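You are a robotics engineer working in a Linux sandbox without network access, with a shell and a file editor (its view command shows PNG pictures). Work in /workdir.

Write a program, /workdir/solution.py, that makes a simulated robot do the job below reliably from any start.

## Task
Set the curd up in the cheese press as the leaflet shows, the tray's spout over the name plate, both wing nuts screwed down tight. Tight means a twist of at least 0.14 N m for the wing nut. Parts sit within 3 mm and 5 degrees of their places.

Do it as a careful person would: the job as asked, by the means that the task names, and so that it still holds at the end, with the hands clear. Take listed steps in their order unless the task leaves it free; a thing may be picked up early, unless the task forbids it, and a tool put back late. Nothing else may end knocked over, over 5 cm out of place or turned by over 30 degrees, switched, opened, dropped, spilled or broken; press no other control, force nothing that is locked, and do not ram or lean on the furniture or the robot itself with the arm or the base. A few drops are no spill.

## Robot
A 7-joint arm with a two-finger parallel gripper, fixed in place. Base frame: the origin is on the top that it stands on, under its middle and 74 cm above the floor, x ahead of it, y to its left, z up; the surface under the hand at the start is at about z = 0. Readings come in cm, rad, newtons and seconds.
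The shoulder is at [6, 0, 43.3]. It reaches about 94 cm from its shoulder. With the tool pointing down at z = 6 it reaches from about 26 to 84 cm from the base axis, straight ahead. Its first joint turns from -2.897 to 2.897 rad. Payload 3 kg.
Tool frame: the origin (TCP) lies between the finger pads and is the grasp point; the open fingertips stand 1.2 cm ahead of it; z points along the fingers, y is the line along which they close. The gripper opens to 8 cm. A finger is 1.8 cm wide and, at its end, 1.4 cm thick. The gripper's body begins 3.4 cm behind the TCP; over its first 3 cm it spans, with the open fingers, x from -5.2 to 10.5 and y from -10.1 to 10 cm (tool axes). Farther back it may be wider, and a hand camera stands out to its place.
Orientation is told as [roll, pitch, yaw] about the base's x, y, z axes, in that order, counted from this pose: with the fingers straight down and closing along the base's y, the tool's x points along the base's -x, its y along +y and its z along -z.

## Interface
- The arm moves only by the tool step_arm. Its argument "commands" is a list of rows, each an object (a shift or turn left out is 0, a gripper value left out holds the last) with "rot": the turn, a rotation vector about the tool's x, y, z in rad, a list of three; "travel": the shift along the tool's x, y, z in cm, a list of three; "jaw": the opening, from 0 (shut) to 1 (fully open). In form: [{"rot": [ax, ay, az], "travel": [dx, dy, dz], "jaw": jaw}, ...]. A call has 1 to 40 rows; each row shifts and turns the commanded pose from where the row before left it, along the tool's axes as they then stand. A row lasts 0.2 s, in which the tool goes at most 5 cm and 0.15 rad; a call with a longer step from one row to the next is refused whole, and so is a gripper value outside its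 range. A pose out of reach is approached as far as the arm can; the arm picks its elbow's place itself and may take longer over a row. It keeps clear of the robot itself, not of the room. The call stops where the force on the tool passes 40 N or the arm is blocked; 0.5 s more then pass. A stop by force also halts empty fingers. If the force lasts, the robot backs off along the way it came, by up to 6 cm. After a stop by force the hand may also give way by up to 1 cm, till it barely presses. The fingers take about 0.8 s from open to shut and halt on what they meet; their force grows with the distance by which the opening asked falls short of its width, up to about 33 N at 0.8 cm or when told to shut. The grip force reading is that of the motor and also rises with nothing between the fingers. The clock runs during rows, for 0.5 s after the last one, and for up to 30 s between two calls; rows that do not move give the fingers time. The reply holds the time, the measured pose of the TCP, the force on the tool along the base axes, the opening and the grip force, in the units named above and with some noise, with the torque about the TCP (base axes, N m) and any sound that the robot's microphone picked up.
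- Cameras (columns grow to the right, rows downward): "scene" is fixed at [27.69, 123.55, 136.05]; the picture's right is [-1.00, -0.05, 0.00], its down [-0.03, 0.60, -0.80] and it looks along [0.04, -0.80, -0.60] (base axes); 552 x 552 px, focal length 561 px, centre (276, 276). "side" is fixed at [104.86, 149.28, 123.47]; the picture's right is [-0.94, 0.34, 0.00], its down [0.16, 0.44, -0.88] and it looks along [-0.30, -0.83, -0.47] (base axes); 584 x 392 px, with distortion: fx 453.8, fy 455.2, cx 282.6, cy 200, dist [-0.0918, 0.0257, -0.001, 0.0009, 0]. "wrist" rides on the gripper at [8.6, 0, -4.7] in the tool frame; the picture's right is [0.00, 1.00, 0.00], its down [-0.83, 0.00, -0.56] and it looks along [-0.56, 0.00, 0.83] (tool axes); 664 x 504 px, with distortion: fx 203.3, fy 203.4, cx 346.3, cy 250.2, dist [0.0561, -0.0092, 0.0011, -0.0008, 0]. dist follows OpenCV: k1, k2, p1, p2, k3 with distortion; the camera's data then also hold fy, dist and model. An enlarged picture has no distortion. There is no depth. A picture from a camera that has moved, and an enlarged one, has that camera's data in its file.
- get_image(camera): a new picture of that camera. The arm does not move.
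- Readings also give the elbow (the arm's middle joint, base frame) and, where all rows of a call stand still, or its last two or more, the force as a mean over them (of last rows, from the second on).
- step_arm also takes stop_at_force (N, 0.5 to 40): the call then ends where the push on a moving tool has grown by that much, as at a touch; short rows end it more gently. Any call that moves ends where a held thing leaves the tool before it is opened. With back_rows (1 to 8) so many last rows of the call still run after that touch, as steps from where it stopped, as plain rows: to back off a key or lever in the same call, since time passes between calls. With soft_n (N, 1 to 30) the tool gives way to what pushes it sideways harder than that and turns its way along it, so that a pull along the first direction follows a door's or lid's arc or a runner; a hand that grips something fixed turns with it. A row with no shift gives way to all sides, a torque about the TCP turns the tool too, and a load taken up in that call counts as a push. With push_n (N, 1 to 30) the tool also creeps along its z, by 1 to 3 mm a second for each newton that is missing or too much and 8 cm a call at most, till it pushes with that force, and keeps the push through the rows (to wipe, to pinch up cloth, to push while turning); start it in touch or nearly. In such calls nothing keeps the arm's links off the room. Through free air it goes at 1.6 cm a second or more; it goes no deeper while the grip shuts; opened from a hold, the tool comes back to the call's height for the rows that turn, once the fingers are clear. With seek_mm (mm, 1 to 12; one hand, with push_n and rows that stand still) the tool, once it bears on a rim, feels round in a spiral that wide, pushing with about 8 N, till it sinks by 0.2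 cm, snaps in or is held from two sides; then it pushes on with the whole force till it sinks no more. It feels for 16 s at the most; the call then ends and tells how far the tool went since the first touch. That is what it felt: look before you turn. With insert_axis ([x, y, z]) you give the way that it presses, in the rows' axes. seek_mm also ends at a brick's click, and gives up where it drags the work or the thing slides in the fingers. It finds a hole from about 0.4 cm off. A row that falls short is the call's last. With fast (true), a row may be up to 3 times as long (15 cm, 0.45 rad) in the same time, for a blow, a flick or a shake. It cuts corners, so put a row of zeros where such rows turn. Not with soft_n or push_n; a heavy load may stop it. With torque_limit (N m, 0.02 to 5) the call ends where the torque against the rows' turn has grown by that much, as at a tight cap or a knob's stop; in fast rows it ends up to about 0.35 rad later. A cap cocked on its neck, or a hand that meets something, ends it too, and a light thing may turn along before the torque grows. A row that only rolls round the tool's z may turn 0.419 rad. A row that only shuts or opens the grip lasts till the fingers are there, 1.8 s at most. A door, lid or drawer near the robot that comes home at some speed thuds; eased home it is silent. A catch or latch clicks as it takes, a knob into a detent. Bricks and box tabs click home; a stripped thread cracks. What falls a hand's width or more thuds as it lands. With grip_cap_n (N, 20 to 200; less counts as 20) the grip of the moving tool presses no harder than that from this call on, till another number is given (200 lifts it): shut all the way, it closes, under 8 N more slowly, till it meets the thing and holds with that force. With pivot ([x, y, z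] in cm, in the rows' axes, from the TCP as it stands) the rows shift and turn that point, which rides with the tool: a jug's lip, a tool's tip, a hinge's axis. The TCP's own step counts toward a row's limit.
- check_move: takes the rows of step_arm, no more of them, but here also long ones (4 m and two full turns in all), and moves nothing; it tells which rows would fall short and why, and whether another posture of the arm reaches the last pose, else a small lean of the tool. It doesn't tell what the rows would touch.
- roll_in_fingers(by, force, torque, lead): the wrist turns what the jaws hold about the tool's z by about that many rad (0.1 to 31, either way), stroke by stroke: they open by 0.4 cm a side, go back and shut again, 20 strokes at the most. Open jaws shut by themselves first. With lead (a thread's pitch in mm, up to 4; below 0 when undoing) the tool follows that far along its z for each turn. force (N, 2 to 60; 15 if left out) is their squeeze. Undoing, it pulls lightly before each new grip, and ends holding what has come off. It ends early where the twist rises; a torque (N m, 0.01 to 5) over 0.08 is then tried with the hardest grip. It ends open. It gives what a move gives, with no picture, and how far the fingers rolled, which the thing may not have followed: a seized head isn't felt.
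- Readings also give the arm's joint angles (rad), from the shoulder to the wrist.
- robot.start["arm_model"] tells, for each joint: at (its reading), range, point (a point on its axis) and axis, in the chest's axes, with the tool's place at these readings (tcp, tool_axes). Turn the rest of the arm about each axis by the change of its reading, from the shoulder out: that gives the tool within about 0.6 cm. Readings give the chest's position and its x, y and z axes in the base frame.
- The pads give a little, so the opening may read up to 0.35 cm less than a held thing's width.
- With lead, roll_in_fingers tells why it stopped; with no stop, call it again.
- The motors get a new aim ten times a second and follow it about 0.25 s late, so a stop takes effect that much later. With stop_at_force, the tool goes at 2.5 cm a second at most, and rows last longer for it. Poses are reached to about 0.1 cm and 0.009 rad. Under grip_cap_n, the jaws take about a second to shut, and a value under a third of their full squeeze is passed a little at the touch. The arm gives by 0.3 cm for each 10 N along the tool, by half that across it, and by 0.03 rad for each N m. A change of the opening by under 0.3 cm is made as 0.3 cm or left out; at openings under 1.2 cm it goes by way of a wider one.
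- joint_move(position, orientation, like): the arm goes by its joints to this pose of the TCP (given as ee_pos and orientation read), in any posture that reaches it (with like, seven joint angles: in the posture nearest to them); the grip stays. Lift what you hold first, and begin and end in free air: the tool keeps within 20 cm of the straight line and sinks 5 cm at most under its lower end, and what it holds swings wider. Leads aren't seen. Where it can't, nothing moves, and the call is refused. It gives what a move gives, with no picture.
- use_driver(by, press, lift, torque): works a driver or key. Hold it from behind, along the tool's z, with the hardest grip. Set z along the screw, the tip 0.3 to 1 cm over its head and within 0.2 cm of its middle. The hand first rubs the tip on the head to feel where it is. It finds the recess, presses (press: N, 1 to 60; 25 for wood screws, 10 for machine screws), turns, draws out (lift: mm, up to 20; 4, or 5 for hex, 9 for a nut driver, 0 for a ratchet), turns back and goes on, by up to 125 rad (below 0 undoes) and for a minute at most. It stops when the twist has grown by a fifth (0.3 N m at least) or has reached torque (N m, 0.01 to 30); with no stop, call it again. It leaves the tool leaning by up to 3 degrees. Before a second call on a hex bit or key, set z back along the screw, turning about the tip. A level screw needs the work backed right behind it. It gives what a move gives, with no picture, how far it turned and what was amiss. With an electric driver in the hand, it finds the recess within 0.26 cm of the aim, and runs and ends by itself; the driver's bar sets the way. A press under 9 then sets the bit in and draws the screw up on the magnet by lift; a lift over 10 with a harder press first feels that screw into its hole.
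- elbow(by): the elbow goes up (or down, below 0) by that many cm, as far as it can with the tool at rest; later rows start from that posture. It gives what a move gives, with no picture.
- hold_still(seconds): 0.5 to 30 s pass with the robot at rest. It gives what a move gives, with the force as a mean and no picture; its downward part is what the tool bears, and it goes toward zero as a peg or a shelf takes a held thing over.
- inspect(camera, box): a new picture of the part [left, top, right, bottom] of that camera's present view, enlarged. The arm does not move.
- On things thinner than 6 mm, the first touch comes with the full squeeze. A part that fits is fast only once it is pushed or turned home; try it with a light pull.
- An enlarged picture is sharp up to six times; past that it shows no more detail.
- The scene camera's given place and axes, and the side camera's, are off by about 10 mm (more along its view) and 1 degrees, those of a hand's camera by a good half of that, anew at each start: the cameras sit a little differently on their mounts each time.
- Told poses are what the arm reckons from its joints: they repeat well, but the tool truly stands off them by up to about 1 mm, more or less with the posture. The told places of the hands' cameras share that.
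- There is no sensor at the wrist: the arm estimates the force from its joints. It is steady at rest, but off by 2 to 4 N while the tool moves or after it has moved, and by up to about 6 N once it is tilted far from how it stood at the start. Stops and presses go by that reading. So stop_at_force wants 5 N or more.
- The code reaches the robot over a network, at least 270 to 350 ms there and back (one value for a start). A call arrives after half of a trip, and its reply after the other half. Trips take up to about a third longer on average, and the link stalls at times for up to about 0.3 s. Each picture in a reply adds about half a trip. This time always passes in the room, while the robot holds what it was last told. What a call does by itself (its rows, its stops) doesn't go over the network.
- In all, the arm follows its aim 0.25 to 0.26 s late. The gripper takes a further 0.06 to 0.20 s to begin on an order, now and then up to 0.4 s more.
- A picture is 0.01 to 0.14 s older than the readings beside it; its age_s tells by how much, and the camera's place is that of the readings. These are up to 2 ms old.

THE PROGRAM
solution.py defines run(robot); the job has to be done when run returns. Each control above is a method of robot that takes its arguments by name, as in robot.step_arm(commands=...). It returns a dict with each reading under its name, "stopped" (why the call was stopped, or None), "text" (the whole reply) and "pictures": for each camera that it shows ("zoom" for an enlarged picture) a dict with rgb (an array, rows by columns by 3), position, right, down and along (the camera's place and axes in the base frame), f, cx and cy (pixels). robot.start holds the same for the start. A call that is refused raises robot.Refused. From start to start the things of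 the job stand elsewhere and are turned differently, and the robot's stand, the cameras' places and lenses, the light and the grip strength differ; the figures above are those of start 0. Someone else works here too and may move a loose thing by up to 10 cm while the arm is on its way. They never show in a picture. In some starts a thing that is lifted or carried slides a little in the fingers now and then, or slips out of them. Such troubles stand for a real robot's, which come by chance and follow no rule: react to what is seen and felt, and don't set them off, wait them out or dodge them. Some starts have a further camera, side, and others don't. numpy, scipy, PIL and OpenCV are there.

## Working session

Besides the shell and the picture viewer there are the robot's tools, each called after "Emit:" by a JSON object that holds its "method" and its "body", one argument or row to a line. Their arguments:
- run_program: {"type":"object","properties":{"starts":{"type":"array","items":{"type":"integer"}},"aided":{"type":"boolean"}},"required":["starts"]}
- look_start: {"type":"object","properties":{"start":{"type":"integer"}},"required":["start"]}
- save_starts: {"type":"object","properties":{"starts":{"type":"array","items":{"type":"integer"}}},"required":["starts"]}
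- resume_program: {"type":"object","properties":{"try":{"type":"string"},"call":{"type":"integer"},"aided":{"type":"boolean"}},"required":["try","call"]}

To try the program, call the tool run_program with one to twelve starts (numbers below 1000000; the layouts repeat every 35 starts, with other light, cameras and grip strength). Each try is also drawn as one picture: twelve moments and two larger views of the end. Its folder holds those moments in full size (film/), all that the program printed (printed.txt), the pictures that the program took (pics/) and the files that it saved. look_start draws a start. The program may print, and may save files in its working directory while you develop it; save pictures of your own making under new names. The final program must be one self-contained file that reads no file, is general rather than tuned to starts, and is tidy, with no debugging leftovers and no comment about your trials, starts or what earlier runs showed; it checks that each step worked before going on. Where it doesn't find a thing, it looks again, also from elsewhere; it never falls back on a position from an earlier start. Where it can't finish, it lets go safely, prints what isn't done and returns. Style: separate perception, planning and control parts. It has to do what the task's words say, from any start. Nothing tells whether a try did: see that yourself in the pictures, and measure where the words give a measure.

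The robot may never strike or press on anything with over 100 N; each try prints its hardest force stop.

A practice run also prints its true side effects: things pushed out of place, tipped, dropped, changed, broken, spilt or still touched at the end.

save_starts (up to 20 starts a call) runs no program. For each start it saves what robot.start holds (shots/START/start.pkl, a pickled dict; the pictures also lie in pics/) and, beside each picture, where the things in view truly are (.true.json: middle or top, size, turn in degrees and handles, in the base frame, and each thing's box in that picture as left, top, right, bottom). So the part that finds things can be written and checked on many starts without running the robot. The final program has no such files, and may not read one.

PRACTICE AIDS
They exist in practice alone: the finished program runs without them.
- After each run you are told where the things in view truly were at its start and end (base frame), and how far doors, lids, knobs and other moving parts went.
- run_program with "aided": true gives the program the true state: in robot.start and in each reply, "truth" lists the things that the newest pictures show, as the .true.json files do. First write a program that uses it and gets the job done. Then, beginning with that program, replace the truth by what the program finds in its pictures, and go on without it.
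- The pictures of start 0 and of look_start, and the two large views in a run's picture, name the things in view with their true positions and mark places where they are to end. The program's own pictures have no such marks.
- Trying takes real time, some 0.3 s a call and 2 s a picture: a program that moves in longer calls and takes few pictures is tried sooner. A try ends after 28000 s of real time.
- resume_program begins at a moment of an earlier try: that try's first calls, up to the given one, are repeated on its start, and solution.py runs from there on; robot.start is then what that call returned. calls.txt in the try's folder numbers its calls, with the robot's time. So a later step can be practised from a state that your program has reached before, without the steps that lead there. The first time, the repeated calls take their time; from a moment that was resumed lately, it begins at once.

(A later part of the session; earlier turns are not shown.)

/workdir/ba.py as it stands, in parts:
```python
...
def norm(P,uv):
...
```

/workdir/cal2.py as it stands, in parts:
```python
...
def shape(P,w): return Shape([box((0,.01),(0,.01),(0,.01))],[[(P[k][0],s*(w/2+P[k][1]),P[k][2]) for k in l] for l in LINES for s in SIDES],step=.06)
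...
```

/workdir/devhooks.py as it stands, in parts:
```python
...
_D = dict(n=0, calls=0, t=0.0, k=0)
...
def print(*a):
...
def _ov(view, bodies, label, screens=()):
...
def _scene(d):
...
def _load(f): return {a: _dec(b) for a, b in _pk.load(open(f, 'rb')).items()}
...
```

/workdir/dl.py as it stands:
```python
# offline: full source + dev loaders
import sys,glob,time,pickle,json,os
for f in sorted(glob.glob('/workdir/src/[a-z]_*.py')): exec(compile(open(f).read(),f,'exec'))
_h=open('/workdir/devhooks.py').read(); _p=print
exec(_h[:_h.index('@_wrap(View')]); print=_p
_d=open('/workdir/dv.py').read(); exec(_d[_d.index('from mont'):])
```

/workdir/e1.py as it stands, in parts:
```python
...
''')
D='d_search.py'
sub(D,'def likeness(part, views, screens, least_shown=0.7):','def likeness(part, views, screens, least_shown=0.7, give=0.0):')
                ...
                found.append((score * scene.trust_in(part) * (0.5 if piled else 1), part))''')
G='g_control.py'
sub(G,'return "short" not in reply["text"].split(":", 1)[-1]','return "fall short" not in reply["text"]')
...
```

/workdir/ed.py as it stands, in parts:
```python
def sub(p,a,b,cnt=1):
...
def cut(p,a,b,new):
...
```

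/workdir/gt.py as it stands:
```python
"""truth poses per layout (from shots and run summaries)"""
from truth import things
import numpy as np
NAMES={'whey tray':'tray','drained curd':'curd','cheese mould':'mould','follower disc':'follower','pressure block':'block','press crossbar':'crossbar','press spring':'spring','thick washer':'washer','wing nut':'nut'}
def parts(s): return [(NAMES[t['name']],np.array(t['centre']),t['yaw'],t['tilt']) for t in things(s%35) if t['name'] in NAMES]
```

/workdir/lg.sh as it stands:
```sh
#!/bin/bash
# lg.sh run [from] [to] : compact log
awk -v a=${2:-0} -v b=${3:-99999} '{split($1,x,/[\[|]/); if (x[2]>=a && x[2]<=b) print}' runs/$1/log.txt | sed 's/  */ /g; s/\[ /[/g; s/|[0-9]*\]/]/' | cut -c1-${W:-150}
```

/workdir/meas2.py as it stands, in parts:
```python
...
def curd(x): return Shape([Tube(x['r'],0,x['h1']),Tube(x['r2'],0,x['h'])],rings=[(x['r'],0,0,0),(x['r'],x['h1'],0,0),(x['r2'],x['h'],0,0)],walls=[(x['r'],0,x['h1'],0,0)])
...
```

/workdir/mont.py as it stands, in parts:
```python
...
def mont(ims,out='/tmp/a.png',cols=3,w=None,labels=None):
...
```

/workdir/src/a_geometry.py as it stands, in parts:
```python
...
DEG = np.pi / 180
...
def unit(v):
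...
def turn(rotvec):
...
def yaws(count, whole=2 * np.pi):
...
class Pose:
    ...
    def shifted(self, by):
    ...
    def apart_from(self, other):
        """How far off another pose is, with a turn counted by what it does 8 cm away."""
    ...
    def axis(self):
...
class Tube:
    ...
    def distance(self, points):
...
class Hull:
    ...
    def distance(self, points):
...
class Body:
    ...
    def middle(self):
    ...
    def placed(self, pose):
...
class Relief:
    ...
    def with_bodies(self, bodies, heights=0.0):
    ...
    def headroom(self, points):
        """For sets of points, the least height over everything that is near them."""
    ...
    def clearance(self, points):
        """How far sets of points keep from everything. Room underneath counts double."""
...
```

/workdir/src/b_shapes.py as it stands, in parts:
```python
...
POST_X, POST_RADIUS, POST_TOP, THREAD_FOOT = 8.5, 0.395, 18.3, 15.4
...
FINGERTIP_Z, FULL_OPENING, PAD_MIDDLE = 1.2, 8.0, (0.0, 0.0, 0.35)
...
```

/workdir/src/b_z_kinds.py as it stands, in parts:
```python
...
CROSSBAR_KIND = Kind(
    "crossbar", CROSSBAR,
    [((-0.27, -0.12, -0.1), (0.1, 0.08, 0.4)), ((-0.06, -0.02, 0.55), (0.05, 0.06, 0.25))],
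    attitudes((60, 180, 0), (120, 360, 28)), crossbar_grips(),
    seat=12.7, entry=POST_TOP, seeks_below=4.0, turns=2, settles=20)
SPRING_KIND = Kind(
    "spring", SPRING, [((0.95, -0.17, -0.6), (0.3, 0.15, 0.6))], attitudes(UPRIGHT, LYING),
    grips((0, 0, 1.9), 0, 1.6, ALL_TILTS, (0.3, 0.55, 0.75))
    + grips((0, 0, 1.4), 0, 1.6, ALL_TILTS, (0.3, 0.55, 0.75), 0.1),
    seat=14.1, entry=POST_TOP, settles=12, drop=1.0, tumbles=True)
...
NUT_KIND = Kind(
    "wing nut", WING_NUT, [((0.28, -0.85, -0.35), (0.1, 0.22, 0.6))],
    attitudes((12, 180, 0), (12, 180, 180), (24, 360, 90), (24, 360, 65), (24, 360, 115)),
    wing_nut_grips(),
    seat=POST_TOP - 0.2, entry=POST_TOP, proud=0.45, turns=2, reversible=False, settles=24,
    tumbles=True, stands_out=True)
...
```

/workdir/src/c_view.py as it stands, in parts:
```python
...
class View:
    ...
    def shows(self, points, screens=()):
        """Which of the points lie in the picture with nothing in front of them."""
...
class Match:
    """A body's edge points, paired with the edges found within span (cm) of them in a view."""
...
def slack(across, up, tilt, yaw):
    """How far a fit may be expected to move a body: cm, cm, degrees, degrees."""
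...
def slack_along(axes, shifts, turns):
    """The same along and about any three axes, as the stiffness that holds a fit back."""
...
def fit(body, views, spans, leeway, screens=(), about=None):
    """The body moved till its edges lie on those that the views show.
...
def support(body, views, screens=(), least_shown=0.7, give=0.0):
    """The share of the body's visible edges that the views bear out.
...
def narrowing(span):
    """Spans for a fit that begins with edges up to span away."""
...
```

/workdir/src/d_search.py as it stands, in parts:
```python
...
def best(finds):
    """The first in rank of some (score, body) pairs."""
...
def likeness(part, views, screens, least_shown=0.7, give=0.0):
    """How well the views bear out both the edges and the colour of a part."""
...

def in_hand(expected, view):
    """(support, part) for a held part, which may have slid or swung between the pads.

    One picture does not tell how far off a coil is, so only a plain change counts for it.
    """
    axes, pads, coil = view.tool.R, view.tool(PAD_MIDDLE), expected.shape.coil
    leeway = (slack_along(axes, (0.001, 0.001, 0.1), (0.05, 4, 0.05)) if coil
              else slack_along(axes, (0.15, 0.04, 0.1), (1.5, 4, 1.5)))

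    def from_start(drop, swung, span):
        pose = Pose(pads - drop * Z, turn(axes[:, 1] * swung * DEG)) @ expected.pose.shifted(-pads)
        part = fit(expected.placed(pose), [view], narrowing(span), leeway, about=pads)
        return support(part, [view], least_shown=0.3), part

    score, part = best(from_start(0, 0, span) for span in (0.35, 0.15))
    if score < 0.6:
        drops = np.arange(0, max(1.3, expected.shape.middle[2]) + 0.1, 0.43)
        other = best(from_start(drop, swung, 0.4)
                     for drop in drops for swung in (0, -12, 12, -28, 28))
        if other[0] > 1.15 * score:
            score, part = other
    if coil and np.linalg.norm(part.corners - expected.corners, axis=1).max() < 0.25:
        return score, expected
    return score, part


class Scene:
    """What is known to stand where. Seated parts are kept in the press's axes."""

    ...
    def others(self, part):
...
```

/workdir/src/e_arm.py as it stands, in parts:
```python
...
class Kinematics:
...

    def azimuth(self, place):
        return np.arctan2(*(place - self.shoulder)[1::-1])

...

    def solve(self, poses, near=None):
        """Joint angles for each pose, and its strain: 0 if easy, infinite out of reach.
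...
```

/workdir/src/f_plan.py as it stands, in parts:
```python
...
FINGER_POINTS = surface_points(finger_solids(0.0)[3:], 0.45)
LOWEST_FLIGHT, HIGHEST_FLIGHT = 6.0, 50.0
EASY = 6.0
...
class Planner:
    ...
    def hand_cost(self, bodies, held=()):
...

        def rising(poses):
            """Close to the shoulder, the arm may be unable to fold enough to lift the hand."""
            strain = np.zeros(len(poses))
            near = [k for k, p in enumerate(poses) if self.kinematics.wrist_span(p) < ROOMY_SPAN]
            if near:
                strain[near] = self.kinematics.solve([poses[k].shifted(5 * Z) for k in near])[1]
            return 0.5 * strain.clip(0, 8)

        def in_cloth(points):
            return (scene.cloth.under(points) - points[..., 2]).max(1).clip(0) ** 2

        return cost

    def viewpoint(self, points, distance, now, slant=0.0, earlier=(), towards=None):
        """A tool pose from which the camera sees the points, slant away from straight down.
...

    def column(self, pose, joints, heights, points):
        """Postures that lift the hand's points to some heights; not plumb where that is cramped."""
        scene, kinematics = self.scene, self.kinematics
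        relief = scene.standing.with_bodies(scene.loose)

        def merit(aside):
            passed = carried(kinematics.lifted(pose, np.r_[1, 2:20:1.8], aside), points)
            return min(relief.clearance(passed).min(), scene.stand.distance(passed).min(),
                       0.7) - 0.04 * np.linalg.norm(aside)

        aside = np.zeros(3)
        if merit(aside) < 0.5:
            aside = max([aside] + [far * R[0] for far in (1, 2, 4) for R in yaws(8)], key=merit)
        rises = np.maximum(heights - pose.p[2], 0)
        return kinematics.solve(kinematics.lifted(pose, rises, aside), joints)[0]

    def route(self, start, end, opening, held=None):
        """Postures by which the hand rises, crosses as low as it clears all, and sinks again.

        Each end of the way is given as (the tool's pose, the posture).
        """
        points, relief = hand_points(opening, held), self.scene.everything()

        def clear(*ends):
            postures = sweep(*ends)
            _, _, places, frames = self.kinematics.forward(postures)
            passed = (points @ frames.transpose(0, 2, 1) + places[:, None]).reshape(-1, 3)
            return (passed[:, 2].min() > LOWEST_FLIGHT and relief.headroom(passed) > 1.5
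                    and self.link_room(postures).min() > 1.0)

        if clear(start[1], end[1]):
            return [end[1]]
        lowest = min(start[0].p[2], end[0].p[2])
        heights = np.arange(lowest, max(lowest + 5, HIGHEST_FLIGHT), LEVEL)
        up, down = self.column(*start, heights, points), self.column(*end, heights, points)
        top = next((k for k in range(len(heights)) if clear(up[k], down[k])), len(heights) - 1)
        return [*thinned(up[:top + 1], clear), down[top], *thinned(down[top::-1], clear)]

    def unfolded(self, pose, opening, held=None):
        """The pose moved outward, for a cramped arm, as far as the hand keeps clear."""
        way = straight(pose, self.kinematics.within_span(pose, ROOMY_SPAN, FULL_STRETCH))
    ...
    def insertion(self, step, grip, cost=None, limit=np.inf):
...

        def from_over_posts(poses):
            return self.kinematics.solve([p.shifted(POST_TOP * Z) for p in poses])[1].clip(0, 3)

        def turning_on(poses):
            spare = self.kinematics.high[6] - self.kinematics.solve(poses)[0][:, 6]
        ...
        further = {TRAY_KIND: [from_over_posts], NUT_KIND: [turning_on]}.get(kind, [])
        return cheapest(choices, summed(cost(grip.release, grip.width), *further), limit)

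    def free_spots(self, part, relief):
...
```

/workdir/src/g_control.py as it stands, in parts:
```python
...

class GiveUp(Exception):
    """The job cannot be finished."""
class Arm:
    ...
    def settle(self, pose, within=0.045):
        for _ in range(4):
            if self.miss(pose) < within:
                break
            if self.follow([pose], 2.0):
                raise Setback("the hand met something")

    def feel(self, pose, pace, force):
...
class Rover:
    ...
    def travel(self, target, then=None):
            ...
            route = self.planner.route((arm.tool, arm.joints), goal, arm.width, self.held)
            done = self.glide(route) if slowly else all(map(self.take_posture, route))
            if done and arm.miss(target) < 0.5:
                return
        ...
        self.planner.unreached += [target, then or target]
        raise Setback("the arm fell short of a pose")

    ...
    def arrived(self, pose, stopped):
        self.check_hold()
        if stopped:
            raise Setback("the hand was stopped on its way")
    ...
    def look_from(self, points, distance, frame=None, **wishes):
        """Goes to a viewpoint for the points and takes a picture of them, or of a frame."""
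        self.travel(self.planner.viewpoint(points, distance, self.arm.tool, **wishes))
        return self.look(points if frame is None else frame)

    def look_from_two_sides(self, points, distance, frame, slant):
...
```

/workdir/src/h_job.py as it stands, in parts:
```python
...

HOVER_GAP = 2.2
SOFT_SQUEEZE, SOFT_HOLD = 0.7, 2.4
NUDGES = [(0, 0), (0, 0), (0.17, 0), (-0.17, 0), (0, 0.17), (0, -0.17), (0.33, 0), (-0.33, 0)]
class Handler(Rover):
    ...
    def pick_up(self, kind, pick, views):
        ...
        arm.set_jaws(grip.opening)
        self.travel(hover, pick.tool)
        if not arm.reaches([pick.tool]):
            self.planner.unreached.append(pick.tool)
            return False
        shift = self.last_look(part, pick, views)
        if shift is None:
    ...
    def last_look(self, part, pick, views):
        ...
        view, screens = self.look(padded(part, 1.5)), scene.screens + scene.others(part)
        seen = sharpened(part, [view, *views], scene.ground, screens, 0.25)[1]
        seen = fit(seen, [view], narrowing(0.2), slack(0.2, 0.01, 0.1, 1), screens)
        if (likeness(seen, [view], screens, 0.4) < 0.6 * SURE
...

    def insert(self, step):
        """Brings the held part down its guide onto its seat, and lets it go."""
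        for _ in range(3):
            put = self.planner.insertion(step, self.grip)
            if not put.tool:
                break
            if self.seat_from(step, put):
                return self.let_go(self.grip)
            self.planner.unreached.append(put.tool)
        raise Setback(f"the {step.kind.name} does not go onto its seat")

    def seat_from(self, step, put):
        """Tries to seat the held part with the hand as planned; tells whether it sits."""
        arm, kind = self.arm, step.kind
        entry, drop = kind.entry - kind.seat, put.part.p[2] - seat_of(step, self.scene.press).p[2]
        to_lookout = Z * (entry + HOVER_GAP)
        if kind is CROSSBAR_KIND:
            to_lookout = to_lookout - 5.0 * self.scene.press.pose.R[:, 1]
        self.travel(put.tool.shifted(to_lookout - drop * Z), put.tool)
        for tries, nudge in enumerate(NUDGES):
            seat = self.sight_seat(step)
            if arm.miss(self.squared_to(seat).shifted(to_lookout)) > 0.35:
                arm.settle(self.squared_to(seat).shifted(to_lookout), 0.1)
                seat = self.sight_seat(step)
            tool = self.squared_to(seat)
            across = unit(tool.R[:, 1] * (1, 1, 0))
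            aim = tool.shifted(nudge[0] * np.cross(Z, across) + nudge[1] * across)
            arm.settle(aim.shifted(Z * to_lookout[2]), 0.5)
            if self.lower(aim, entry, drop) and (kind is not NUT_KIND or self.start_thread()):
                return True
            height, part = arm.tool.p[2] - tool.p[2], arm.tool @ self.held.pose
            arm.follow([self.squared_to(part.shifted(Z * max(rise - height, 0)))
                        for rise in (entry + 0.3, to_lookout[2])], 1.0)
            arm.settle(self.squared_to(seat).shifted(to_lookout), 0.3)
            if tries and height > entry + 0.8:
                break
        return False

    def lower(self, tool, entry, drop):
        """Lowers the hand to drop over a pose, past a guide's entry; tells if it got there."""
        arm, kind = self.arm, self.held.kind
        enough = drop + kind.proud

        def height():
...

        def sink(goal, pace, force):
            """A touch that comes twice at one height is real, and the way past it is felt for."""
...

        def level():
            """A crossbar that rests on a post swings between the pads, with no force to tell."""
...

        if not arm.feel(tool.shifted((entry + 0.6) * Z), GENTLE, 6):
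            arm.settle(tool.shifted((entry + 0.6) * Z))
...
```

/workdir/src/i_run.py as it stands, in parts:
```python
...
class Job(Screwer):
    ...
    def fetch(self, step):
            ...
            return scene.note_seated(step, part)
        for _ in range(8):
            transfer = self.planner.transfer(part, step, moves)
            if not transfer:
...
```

View /tmp/a.png

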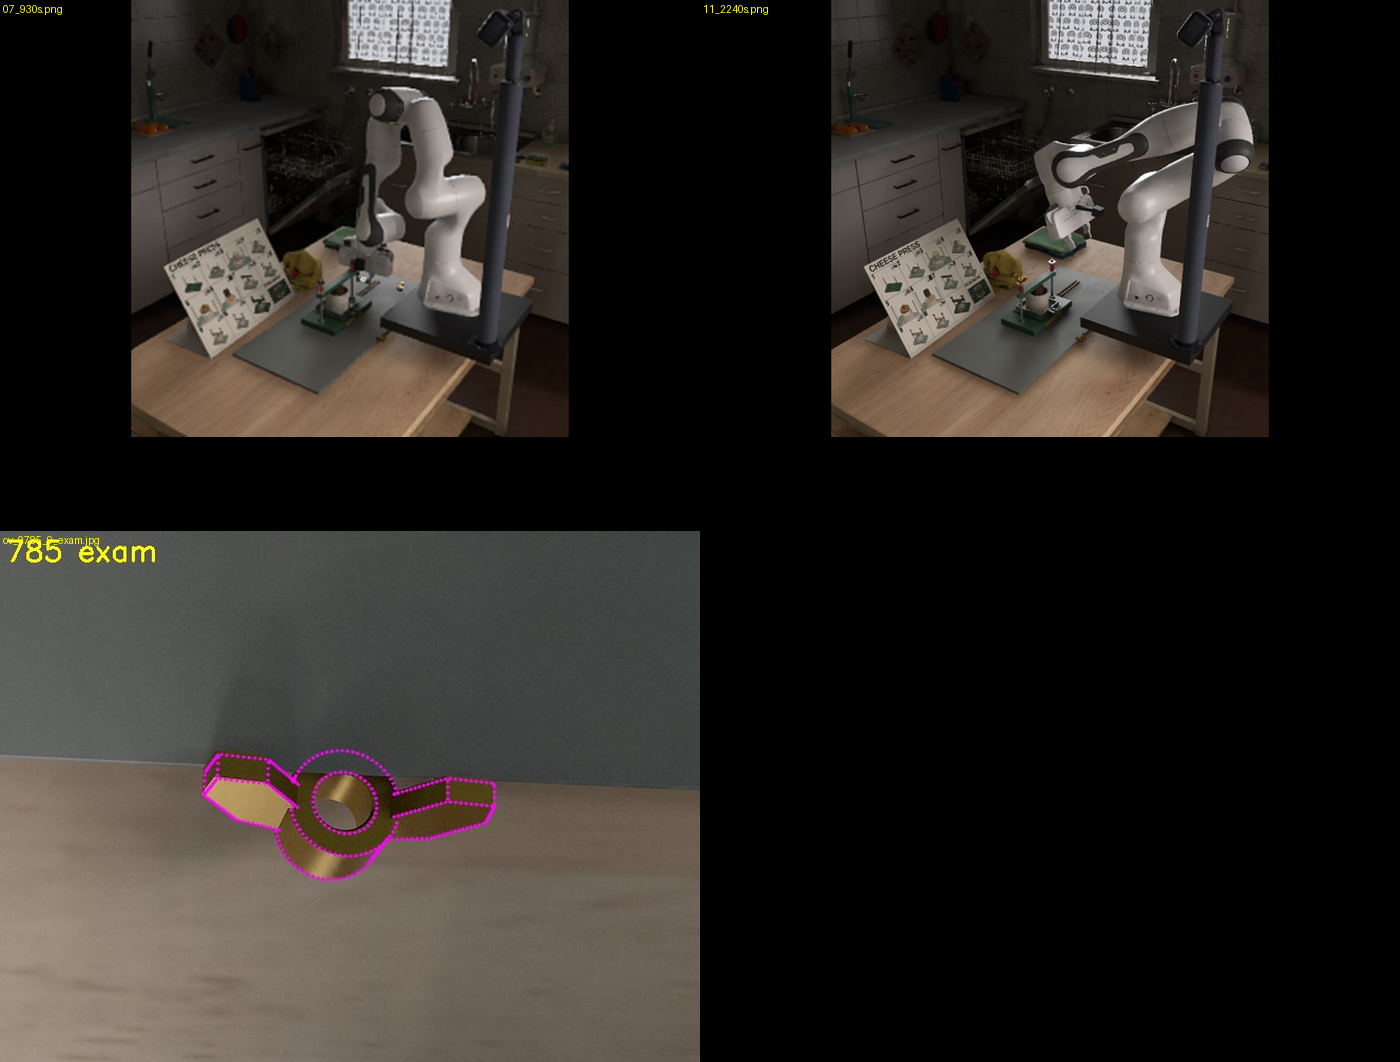

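```bash
cd /workdir && W=190 ./lg.sh 047_start90 690 730 | cut -c1-170; cat > t30.py <<'EOF'
exec(open('dl.py').read())
run=sys.argv[1]; ims=[]
for n in sys.argv[2:]:
    d=_load(f'runs/{run}/pick_{n}.pkl'); S=_scene(d); v=d['view']; part=d['part']
    screens=S.screens+S.others(part)
    seen = sharpened(part, [v, *d['views']], S.ground, screens, 0.25)[1]
    seen = fit(seen, [v], narrowing(0.2), slack(0.2, 0.01, 0.1, 1), screens)
    m=Match(v,seen,.08,screens)
    print(n,v.tool.p,v.tool.axis,'eye',v.eye.p,'like',likeness(seen,[v],screens,.4),'sup',support(seen,[v],screens,.4),len(m.trust),m.facing)
    os.chdir('/tmp'); _D['calls']=int(n); _D['k']=0; _ov(v,[seen],'x',screens); ims.append(f'/tmp/ov_{int(n):04d}_1_x.jpg'); os.chdir('/workdir')
mont(ims,cols=3,w=500)
EOF
OMP_NUM_THREADS=1 python3 t30.py 047_start90 721 797 973
```

```text
[692] seat check wing nut: 0.04 off [0.11 0.3 -0.52] tilt 2.6 ok
[704] SURVEY ['win[-3. -19.]']
[711] exam wing nut at [-2.58 -18.57 1.24] axis [0.17 0.9 0.39] [0.89, 0.73]
[711] plan seat=False 5.9+0.1 tilt 25>25 lean 67 grip [0.14 1.06 2.24] w 4.2 cpu 1
[721] Setback with the wing nut: the wing nut has gone from under the hand
[728] press [34.01 16.49 -0.04] -89.95 0.67
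721 [17.89 19.06  6.22] [-0.42  0.   -0.91] eye [12.19 19.29 15.05] like 0.0 sup 0.0 0 249
797 [16.88 19.03  5.74] [-0.42  0.   -0.91] eye [11.22 19.25 14.6 ] like 0.0 sup 0.0 0 226
973 [16.97 19.01  5.79] [-0.42  0.   -0.91] eye [11.32 19.25 14.66] like 0.0 sup 0.0 0 222
```

View /tmp/a.png

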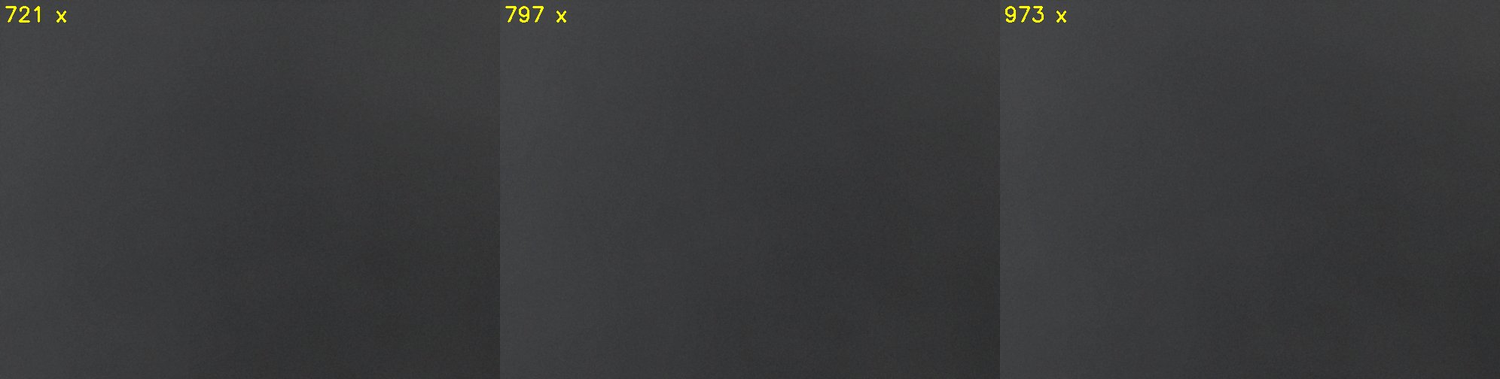

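```bash
cd /workdir && for r in runs/047_* runs/044_*; do echo -n "${r#runs/} "; awk '/STEP curd/{f=1} /STEP mould/{f=0} f && / close /{printf "| C %s %s ", $5,$6; if ($7!="") printf "m%s ", $NF} f && / hand /{s=$0; sub(/.* d \[/,"",s); sub(/\].*/,"",s); n=split(s,a," "); printf "z%s ", a[3]} f && /Setback/{printf "SB "}' $r/log.txt; echo; done
```

```text
047_start118 | C 5.21 2.9 m2.9 z0.1 z0.14 
047_start121 | C 5.19 3.3 m3.3 z0.08 z0.06 
047_start122 z0.06 z0.01 | C 5.18 2.9 m2.3 | C 5.2 3.6 m3.1 z0.6 z-0.01 | C 4.96 4.5 m4.0 z0.17 z0.03 
047_start124 | C 5.15 1.8 m1.9 | C 5.15 1.7 m1.9 | C 5.17 1.8 m1.5 | C 5.09 1.9 m1.7 | C 5.15 1.5 m1.7 | C 5.09 1.7 m1.8 z0.86 z1.36 z0.01 
047_start84 | C 5.18 3.5 m3.2 z0.16 z0.1 
047_start85 | C 5.14 2.7 m2.6 z0.18 z0.26 
047_start88 | C 4.99 4.8 m4.6 z0.06 z0.01 
047_start90 | C 5.18 3.5 m3.1 z0.11 z0.06 
047_start91 | C 5.14 1.7 m1.9 | C 5.14 2.6 m2.5 z0.02 z0.02 
047_start92 | C 4.99 4.4 m4.6 z-0.02 z0.01 
047_start93 | C 5.16 3.3 m3.0 z0.14 SB | C 5.16 3.6 m3.2 z0.07 z0.04 
047_start94 | C 5.19 2.6 m2.4 z0.08 z0.1 
044_start71 | C 5.35 1.8 z0.21 z0.01 
044_start72 | C 5.25 2.6 z0.19 z0.03 
044_start73 | C 5.27 2.9 z0.09 z0.2 
044_start74 | C 5.3 2.4 z0.83 z0.91 z0.03 
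044_start75 | C 5.3 2.7 z0.09 z-0.01 
044_start76 | C 5.11 4.6 z0.18 z-0.03 
044_start77 | C 5.3 2.6 z0.14 z0.65 z-0.08 
044_start78 | C 4.58 13.1 z0.87 SB | C 4.61 14.6 SB | C 4.56 10.5 SB | C 5.26 1.1 z0.17 SB | C 5.26 1.5 z1.93 SB | C 5.26 1.5 z1.1 SB | C 5.26 1.8 z1.3 SB | C 5.26 1.1 z0.88 SB | C 5.26 0.8 z0.91 SB | C 5.09 2.4 z-0.02 z0.07 | C 5.16 1.8 z0.12 z0.04 
044_start79 | C 5.17 3.5 z0.21 z0.08 
044_start80 SB | C 4.76 1.9 z0.08 z1.09 z0.05 
044_start81 | C 5.3 2.1 z0.68 z0.26 
044_start82 | C 5.29 3.0 z0.03 z0.11 
```

```bash
cd /workdir && grep -n -A8 "def way_out" src/f_plan.py; cat t10.py; grep -n "within_span\|wrist_span" src/*.py
```

```text
181:    def way_out(self, tool):
182-        """Straight up within the fingers' plane; along the fingers where the stand overhangs."""
183-        column = tool(finger_points(6.0))[:, None] + np.arange(0, 12, 3)[:, None] * Z
184-        if self.scene.stand.distance(column).min() < 0.7:
185-            return -tool.axis
186-        return unit(Z - tool.R[:, 1] * tool.R[2, 1])
187-
188-    def hand_cost(self, bodies, held=()):
189-        """The cost of tool poses among some bodies, for fingers that close round what is held."""
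# offline planning on the truth of all layouts
from dv import *
from truth import things
W=pickle.load(open('worlds.pkl','rb'))
K={s.kind.name:s.kind for s in LEAFLET_STEPS}
from gt import NAMES
def world(s,sign):
    T=things(s); bed=[t for t in T if t['name']=='cheese press bed']
    if not bed: return None
    B=Pose([*bed[0]['centre'][:2],0],turn(Z*bed[0]['yaw']*DEG)); S=Scene(Body(PRESS,B))
    w=W.get(s) or W[2]; P0=Pose(*w['press']); S.leaflets=[Body(LEAFLET,B@P0.inv()@Pose(*w['leaf']))]
    if s in W: S.cloth.heights[:]=w['cloth']
    S.update()
    for t in T:
        if t['name'] not in NAMES: continue
        kind=[k for n,k in K.items() if NAMES[t['name']] in n][0]; c=np.array(t['centre']); tl=t['tilt']*DEG; R=turn(Z*t['yaw']*DEG); l=B.local(c)
        out=B.R@unit([np.sign(l[0])*(abs(l[0])>31),np.sign(l[1]+2)*(abs(l[1]+2)>13),0])
        if kind is NUT_KIND:
            a=[R@turn(X*tl*g) for g in (sign,-sign)]
            R=a[0] if abs(t['tilt']-90)<8 or not tl else max(a,key=lambda r:(r[:,2]@out)*np.sign(t['tilt']-90))
        elif t['tilt']>60: R=R@turn(X*tl)
        elif kind is CROSSBAR_KIND: R=max([R@turn(X*tl*g) for g in SIDES],key=lambda r:r[:,2]@out)
        elif tl: R=turn(np.cross(Z,out)*tl)@R
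        p=Part(kind,Pose(c-R@kind.shape.middle,R)); p=laid_flat(p,S.ground) if t['tilt'] in(0,90) and laid_flat(p,S.ground) else p
        S.loose.append(p)
    if sum(p.kind is WASHER_KIND for p in S.loose)<2:
        S.loose=[p for p in S.loose if p.kind is not WASHER_KIND]+[Part(WASHER_KIND,B@Pose([x,1,2])) for x in(17,24)]
    return S
def apply(S,part,r):
    S.loose.remove(part)
    if r.to_seat: return None
    p=Part(part.kind,r.put.part)
    if angle(p.pose.axis,Z)<40*DEG: p=p.turned(swing(p.pose.axis,Z)); p=p.placed(p.pose.shifted(Z*(1.2-p.pose.p[2])))
    else: p=p.turned(swing(p.pose.axis,unit(p.pose.axis*(1,1,0)))); p=laid_flat(p,S.ground) or p
    S.loose.append(p); return p
if __name__=='__main__':
  for s in map(int,sys.argv[2:]):
    S=world(s,int(sys.argv[1]))
    if not S: continue
    pl=Planner(Kinematics(pickle.load(open(f'shots/{s}/start.pkl','rb'))),S); o=''; t00=time.time()
    for step in LEAFLET_STEPS:
        ps=[p for p in S.loose if p.kind is step.kind]; e=''; 
        for rep in range(4):
            if not ps: break
            t0=time.time(); part=ps[0]; r=pl.transfer(part,step,rep)
            if not r.pick: e+='!!FAIL'; S.loose.remove(part); break
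            if r.cost>3.5 or time.time()-t0>4 or not r.to_seat: e+=f'({r.pick.cost:.1f}+{r.put.cost:.1f})'+(f'[{time.time()-t0:.0f}s]' if time.time()-t0>4 else '')+('P' if r.pick.grip not in part.kind.grips else '')
            p=apply(S,part,r)
            if not p: break
            ps=[p]; e+=f'>{angle(r.put.part.axis,Z)/DEG:.0f}'
        if e: o+=' '+step.kind.name[:3]+e
        S.seated[step]=Pose([step.side*POST_X,0,step.kind.seat]); S.update()
    print(s,o,f'{time.time()-t00:.0f}s',flush=True)
src/e_arm.py:56:    def wrist_span(self, pose):
src/e_arm.py:63:    def within_span(self, pose, least, most):
src/e_arm.py:67:            span = self.wrist_span(pose)
src/e_arm.py:117:        span = self.wrist_span(pose)
src/e_arm.py:119:        return [self.within_span(pose.shifted(rise * Z + min(rise / LEVEL, 1) * aside), *limits)
src/f_plan.py:213:            near = [k for k, p in enumerate(poses) if self.kinematics.wrist_span(p) < ROOMY_SPAN]
src/f_plan.py:297:        way = straight(pose, self.kinematics.within_span(pose, ROOMY_SPAN, FULL_STRETCH))
src/h_job.py:17:        return self.kinematics.within_span(tool.shifted(out * max(depth + 2, 4)), 0, FULL_STRETCH)
src/i_run.py:92:        arm.follow([self.kinematics.within_span(arm.tool.shifted(4 * Z), 0, FULL_STRETCH)])
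src/i_run.py:135:        arm.follow([self.kinematics.within_span(clear, *EASY_SPAN)])
```

```bash
cd /workdir && cat > /tmp/e.py <<'EOF'
import sys; sys.path.insert(0,'/workdir')
from ed import *
cut('e_arm.py','    def wrist_span(self, pose):','    def solve(','''    def wrist(self, pose):
        """Where the wrist stands from the shoulder, with the elbow up."""
        flange = pose.p - FLANGE_BACK * pose.axis - self.shoulder
        inward = -unit(np.r_[flange[:2], 0]) - 0.3 * Z * (pose.axis[:2] @ unit(flange[:2]))
        return flange + WRIST_OFFSET * unit(inward - pose.axis * (inward @ pose.axis))

    def wrist_span(self, pose):
        return np.linalg.norm(self.wrist(pose))

    def within_span(self, pose, least, most):
        """The pose, moved level toward or away from the shoulder till the arm reaches it."""
        for _ in range(3):
            wrist = self.wrist(pose)
            span, level = np.linalg.norm(wrist), wrist * (1, 1, 0)
            if least <= span <= most:
                break
            radius = np.sqrt(max(np.clip(span, least, most) ** 2 - wrist[2] ** 2, 0))
            pose = pose.shifted(radius * unit(level) - level)
        return pose

''')
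cut('f_plan.py','    def way_out(self, tool):','    def hand_cost','''    def way_out(self, tool):
        """Straight up within the fingers' plane; along the fingers close to the robot."""
        up, back = unit(Z - tool.R[:, 1] * tool.R[2, 1]), -tool.axis
        spans = [self.kinematics.wrist_span(tool.shifted(LIFT * way)) for way in (up, back)]
        column = tool(finger_points(6.0)[::4])[:, None] + np.arange(0, 12, 3)[:, None] * Z
        overhung = self.scene.stand.distance(column).min() < 0.7
        return back if overhung or spans[0] < min(EASY_SPAN[0], spans[1]) else up

''')
cut('f_plan.py','        def rising(poses):','        def in_cloth','''        def rising(poses):
            """A folded arm can lift the hand only by taking it outward, for which it needs room."""
            kinematics, costs = self.kinematics, np.zeros(len(poses))
            near = [k for k, pose in enumerate(poses) if kinematics.wrist_span(pose) < ROOMY_SPAN]
            if near:
                hovers = [poses[k].shifted(LIFT * self.way_out(poses[k])) for k in near]
                costs[near] = 0.5 * kinematics.solve(hovers)[1]
                for k, hover in zip(near, hovers):
                    if np.isfinite(costs[k]):
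                        way = kinematics.lifted(hover, np.arange(0, 16, 3), np.zeros(3))
                        costs[k] += 4 * (for_fingers.clearance(carried(way, HAND_POINTS)).min() < 0.5)
            return costs

''')
sub('f_plan.py','''LOWEST_FLIGHT, HIGHEST_FLIGHT = 6.0, 50.0''','''LIFT, HOVER_GAP, LOWEST_FLIGHT, HIGHEST_FLIGHT = 4.5, 2.2, 6.0, 50.0''')
sub('h_job.py','''HOVER_GAP = 2.2
''','')
cut('f_plan.py','    def column(self','    def unfolded(','''    def column(self, pose, joints, heights, points):
        """Postures that lift the hand's points to some heights, and the least room on the way.

        They are not plumb where that is cramped.
        """
        scene, kinematics = self.scene, self.kinematics
        relief = scene.standing.with_bodies(scene.loose)

        def room(passed):
            return min(relief.clearance(passed).min(), scene.stand.distance(passed).min())

        def merit(aside):
            way = kinematics.lifted(pose, np.r_[0.5:2.5:0.5, 2.5:20:1.8], aside)
            return min(room(carried(way, points)), 0.7) - 0.03 * np.linalg.norm(aside)

        aside = np.zeros(3)
        for far in (1, 2, 4, 7, 10):
            if merit(aside) < 0.5:
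                aside = max([aside] + [far * R[0] for R in yaws(8)], key=merit)
        rises = np.maximum(heights - pose.p[2], 0)
        postures = kinematics.solve(kinematics.lifted(pose, rises, aside), joints)[0]
        return postures, min(room(kinematics.carry(sweep(*ends), points))
                             for ends in zip(postures, postures[1:9]))

    def route(self, start, end, opening, held=None):
        """Postures by which the hand rises, crosses as low as it clears all, and sinks again.

        Each end of the way is given as (the tool's pose, the posture). None if there is no way.
        """
        points, relief = hand_points(opening, held), self.scene.everything()

        def clear(*ends):
            postures = sweep(*ends)
            passed = self.kinematics.carry(postures, points).reshape(-1, 3)
            return (passed[:, 2].min() > LOWEST_FLIGHT and relief.headroom(passed) > 1.5
                    and self.link_room(postures).min() > 1.0)

        if end[0].apart_from(self.kinematics.tool_at(end[1])) > 0.3:
            return None
        if clear(start[1], end[1]):
            return [end[1]]
        lowest = min(start[0].p[2], end[0].p[2])
        heights = np.arange(lowest, max(lowest + 5, HIGHEST_FLIGHT), LEVEL)
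        (up, _), (down, room) = (self.column(*place, heights, points) for place in (start, end))
        top = next((k for k in range(len(heights)) if clear(up[k], down[k])), len(heights) - 1)
        way = [*thinned(up[:top + 1], clear), down[top], *thinned(down[top::-1], clear)]
        return way if room > 0 else None

''')
sub('f_plan.py','''        return postures, min(room(kinematics.carry(sweep(*ends), points))
                             for ends in zip(postures, postures[1:9]))''','''        return postures, min(room(kinematics.carry(sweep(*ends), points))
                             for ends in zip(postures, postures[1:]))''')
sub('e_arm.py','''    def azimuth(self, place):''','''    def carry(self, joints, points):
        """The points, given in the tool's axes, in each of some postures."""
        _, _, places, frames = self.forward(joints)
        return points @ frames.transpose(0, 2, 1) + places[:, None]

    def azimuth(self, place):''')
cut('f_plan.py','        def from_over_posts(poses):','        def turning_on','''        def from_lookout(poses):
            lookouts = [[pose.shifted(by) for pose in poses] for by in self.lookouts(step)]
            return 0.5 * np.min([self.kinematics.solve(poses)[1] for poses in lookouts], axis=0)

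        def from_over_posts(poses):
            return self.kinematics.solve([p.shifted(POST_TOP * Z) for p in poses])[1].clip(0, 3)

''')
sub('f_plan.py','''        return cheapest(choices, summed(cost(grip.release, grip.width), *further), limit)
''','''        return cheapest(choices, summed(cost(grip.release, grip.width), from_lookout, *further),
                        limit)

    def lookouts(self, step):
        """Shifts from its seat by which a held part leaves its guide in sight."""
        rise = Z * (step.kind.entry - step.kind.seat + HOVER_GAP)
        asides = (-5.0, 5.0) if step.kind is CROSSBAR_KIND else (0.0,)
        return [rise + aside * self.scene.press.pose.R[:, 1] for aside in asides]
''')
# control
sub('g_control.py','''class GiveUp(Exception):''','''class NoWay(Setback):
    """The hand cannot be brought to a pose, which is ruled out from then on."""


class GiveUp(Exception):''')
sub('g_control.py','''            done = self.glide(route) if slowly else all(map(self.take_posture, route))
''','''            if route is None:
                break
            done = self.glide(route) if slowly else all(map(self.take_posture, route))
''')
sub('g_control.py','''        raise Setback("the arm fell short of a pose")''','''        raise NoWay("the arm cannot get to a pose")''')
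sub('g_control.py','''        self.travel(self.planner.viewpoint(points, distance, self.arm.tool, **wishes))
        return self.look(points if frame is None else frame)
''','''        for _ in range(4):
            with contextlib.suppress(NoWay):
                self.travel(self.planner.viewpoint(points, distance, self.arm.tool, **wishes))
                return self.look(points if frame is None else frame)
        raise Setback("no viewpoint was reached")
''')
sub('h_job.py','''        self.travel(hover, pick.tool)
        if not arm.reaches([pick.tool]):''','''        try:
            self.travel(hover, pick.tool)
        except NoWay:
            return False
        if not arm.reaches([pick.tool]):''')
sub('h_job.py','''        seen = sharpened(part, [view, *views], scene.ground, screens, 0.25)[1]
''','''        if view.shows(part.pose(part.shape.skin), screens).mean() < 0.2:
            return np.zeros(6)
        seen = sharpened(part, [view, *views], scene.ground, screens, 0.25)[1]
''')
cut('h_job.py','    def insert(self, step):','    def lower(','''    def insert(self, step):
        """Brings the held part down its guide onto its seat, and lets it go."""
        for _ in range(4):
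            put = self.planner.insertion(step, self.grip)
            if not put.tool:
                break
            with contextlib.suppress(NoWay):
                if self.seat_from(step, put):
                    return self.let_go(self.grip)
            self.planner.unreached.append(put.tool)
        raise Setback(f"the {step.kind.name} does not go onto its seat")

    def seat_from(self, step, put):
        """Tries to seat the held part with the hand as planned; tells whether it sits."""
        arm, kind, jams = self.arm, step.kind, 0
        entry, drop = kind.entry - kind.seat, put.part.p[2] - seat_of(step, self.scene.press).p[2]
        to_lookout = min(self.planner.lookouts(step),
                         key=lambda by: self.planner.posture_cost([put.tool.shifted(by)])[0])
        self.travel(put.tool.shifted(to_lookout - drop * Z), put.tool)
        for tries, nudge in enumerate(NUDGES):
            seat = self.sight_seat(step)
            if arm.miss(self.squared_to(seat).shifted(to_lookout)) > 0.35:
                arm.settle(self.squared_to(seat).shifted(to_lookout), 0.1)
                seat = self.sight_seat(step)
            tool = self.squared_to(seat)
            across = unit(tool.R[:, 1] * (1, 1, 0))
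            aim = tool.shifted(nudge[0] * np.cross(Z, across) + nudge[1] * across)
            arm.settle(aim.shifted(Z * to_lookout[2]), 0.5)
            if self.lower(aim, entry, drop) and (kind is not NUT_KIND or self.start_thread()):
                return True
            height, part = arm.tool.p[2] - tool.p[2], arm.tool @ self.held.pose
            arm.follow([self.squared_to(part.shifted(Z * max(rise - height, 0)))
                        for rise in (entry + 0.3, to_lookout[2])], 1.0)
            arm.settle(self.squared_to(seat).shifted(to_lookout), 0.3)
            jams += kind is SPRING_KIND and height < entry - 0.8
            if jams > 1:
                raise Setback("the spring sits askew in the fingers")
            if tries and height > entry + 0.8:
                break
        return False

''')
cut('h_job.py','        def sink(goal, pace, force):','        def level():','''        def sink(goal):
            """A touch that comes twice at one height is real, and the way past it is felt for."""
            while height() > enough or goal < drop:
                before = height()
                if before < goal or not arm.feel(arm.tool.shifted((goal - before) * Z), CREEP, 6):
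                    break
                self.check_hold()
                if height() < enough:
                    return False
                if height() > before - 0.08:
                    if not level() or height() > kind.seeks_below:
                        return False
                    arm.seek_down()
                    if height() > before - 0.25 or height() < enough:
                        return False
            return True

''')
cut('h_job.py','        if not arm.feel(tool.shifted((entry + 0.6) * Z), GENTLE, 6):','        self.check_hold()\n        return height','''        if not arm.feel(tool.shifted((entry + 0.6) * Z), CREEP, 6):
            arm.settle(tool.shifted((entry + 0.6) * Z))
            if all(sink(entry - by) and level() for by in (0.55, 1.1) if kind is CROSSBAR_KIND):
                sink(drop - 0.08)
''')
sub('h_job.py','''        """Lowers the hand to drop over a pose, past a guide's entry; tells if it got there."""''',
'''        """Lowers the hand to drop over a pose, past a guide's entry; tells if it got there.

        It creeps all the way, since whatever a part strikes may rest on the curd.
        """''')
cut('d_search.py','def in_hand(expected, view):','class Scene:','''def in_hand(expected, view):
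    """(support, part) for a held part, which may have slid or swung between the pads.

    One picture does not tell how a coil leans or how far off it is, so only a plain slide counts.
    """
    axes, pads, coil = view.tool.R, view.tool(PAD_MIDDLE), expected.shape.coil
    leeway = (slack_along(axes, (0.001, 0.001, 0.1), (0.05, 0.05, 0.05)) if coil
              else slack_along(axes, (0.15, 0.04, 0.1), (1.5, 4, 1.5)))

    def from_start(drop, swung, span):
        pose = Pose(pads - drop * Z, turn(axes[:, 1] * swung * DEG)) @ expected.pose.shifted(-pads)
        part = fit(expected.placed(pose), [view], narrowing(span), leeway, about=pads)
        return support(part, [view], least_shown=0.3), part

    score, part = best(from_start(0, 0, span) for span in (0.35, 0.15))
    if score < 0.6:
        drops = np.arange(0, max(1.3, expected.shape.middle[2]) + 0.1, 0.43)
        swings = (0,) if coil else (0, -12, 12, -28, 28)
        other = best(from_start(drop, swung, 0.4) for drop in drops for swung in swings)
        if other[0] > (1.4 if coil else 1.15) * score:
            score, part = other
    if coil and np.linalg.norm(part.middle - expected.middle) < 0.3:
        return score, expected
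    return score, part


''')
sub('i_run.py','for _ in range(8):\n            transfer','for _ in range(12):\n            transfer')
EOF
python3 /tmp/e.py; awk 'length>100 {print FILENAME": "FNR": "$0}' src/*.py; sed -n '/def lower/,/def start_thread/p' src/h_job.py
```

```text
src/f_plan.py: 221:                         costs[k] += 4 * (for_fingers.clearance(carried(way, HAND_POINTS)).min() < 0.5)
    def lower(self, tool, entry, drop):
        """Lowers the hand to drop over a pose, past a guide's entry; tells if it got there.

        It creeps all the way, since whatever a part strikes may rest on the curd.
        """
        arm, kind = self.arm, self.held.kind
        enough = drop + kind.proud

        def height():
            return arm.tool.p[2] - tool.p[2]

        def sink(goal):
            """A touch that comes twice at one height is real, and the way past it is felt for."""
            while height() > enough or goal < drop:
                before = height()
                if before < goal or not arm.feel(arm.tool.shifted((goal - before) * Z), CREEP, 6):
                    break
                self.check_hold()
                if height() < enough:
                    return False
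                if height() > before - 0.08:
                    if not level() or height() > kind.seeks_below:
                        return False
                    arm.seek_down()
                    if height() > before - 0.25 or height() < enough:
                        return False
            return True

        def level():
            """A crossbar that rests on a post swings between the pads, with no force to tell."""
            if kind is CROSSBAR_KIND:
                self.look_in_hand()
            return kind is not CROSSBAR_KIND or angle(arm.tool.R @ self.held.pose.axis, Z) < 2 * DEG

        if not arm.feel(tool.shifted((entry + 0.6) * Z), CREEP, 6):
            arm.settle(tool.shifted((entry + 0.6) * Z))
            if all(sink(entry - by) and level() for by in (0.55, 1.1) if kind is CROSSBAR_KIND):
                sink(drop - 0.08)
        self.check_hold()
        return height() < enough

    def start_thread(self):
```

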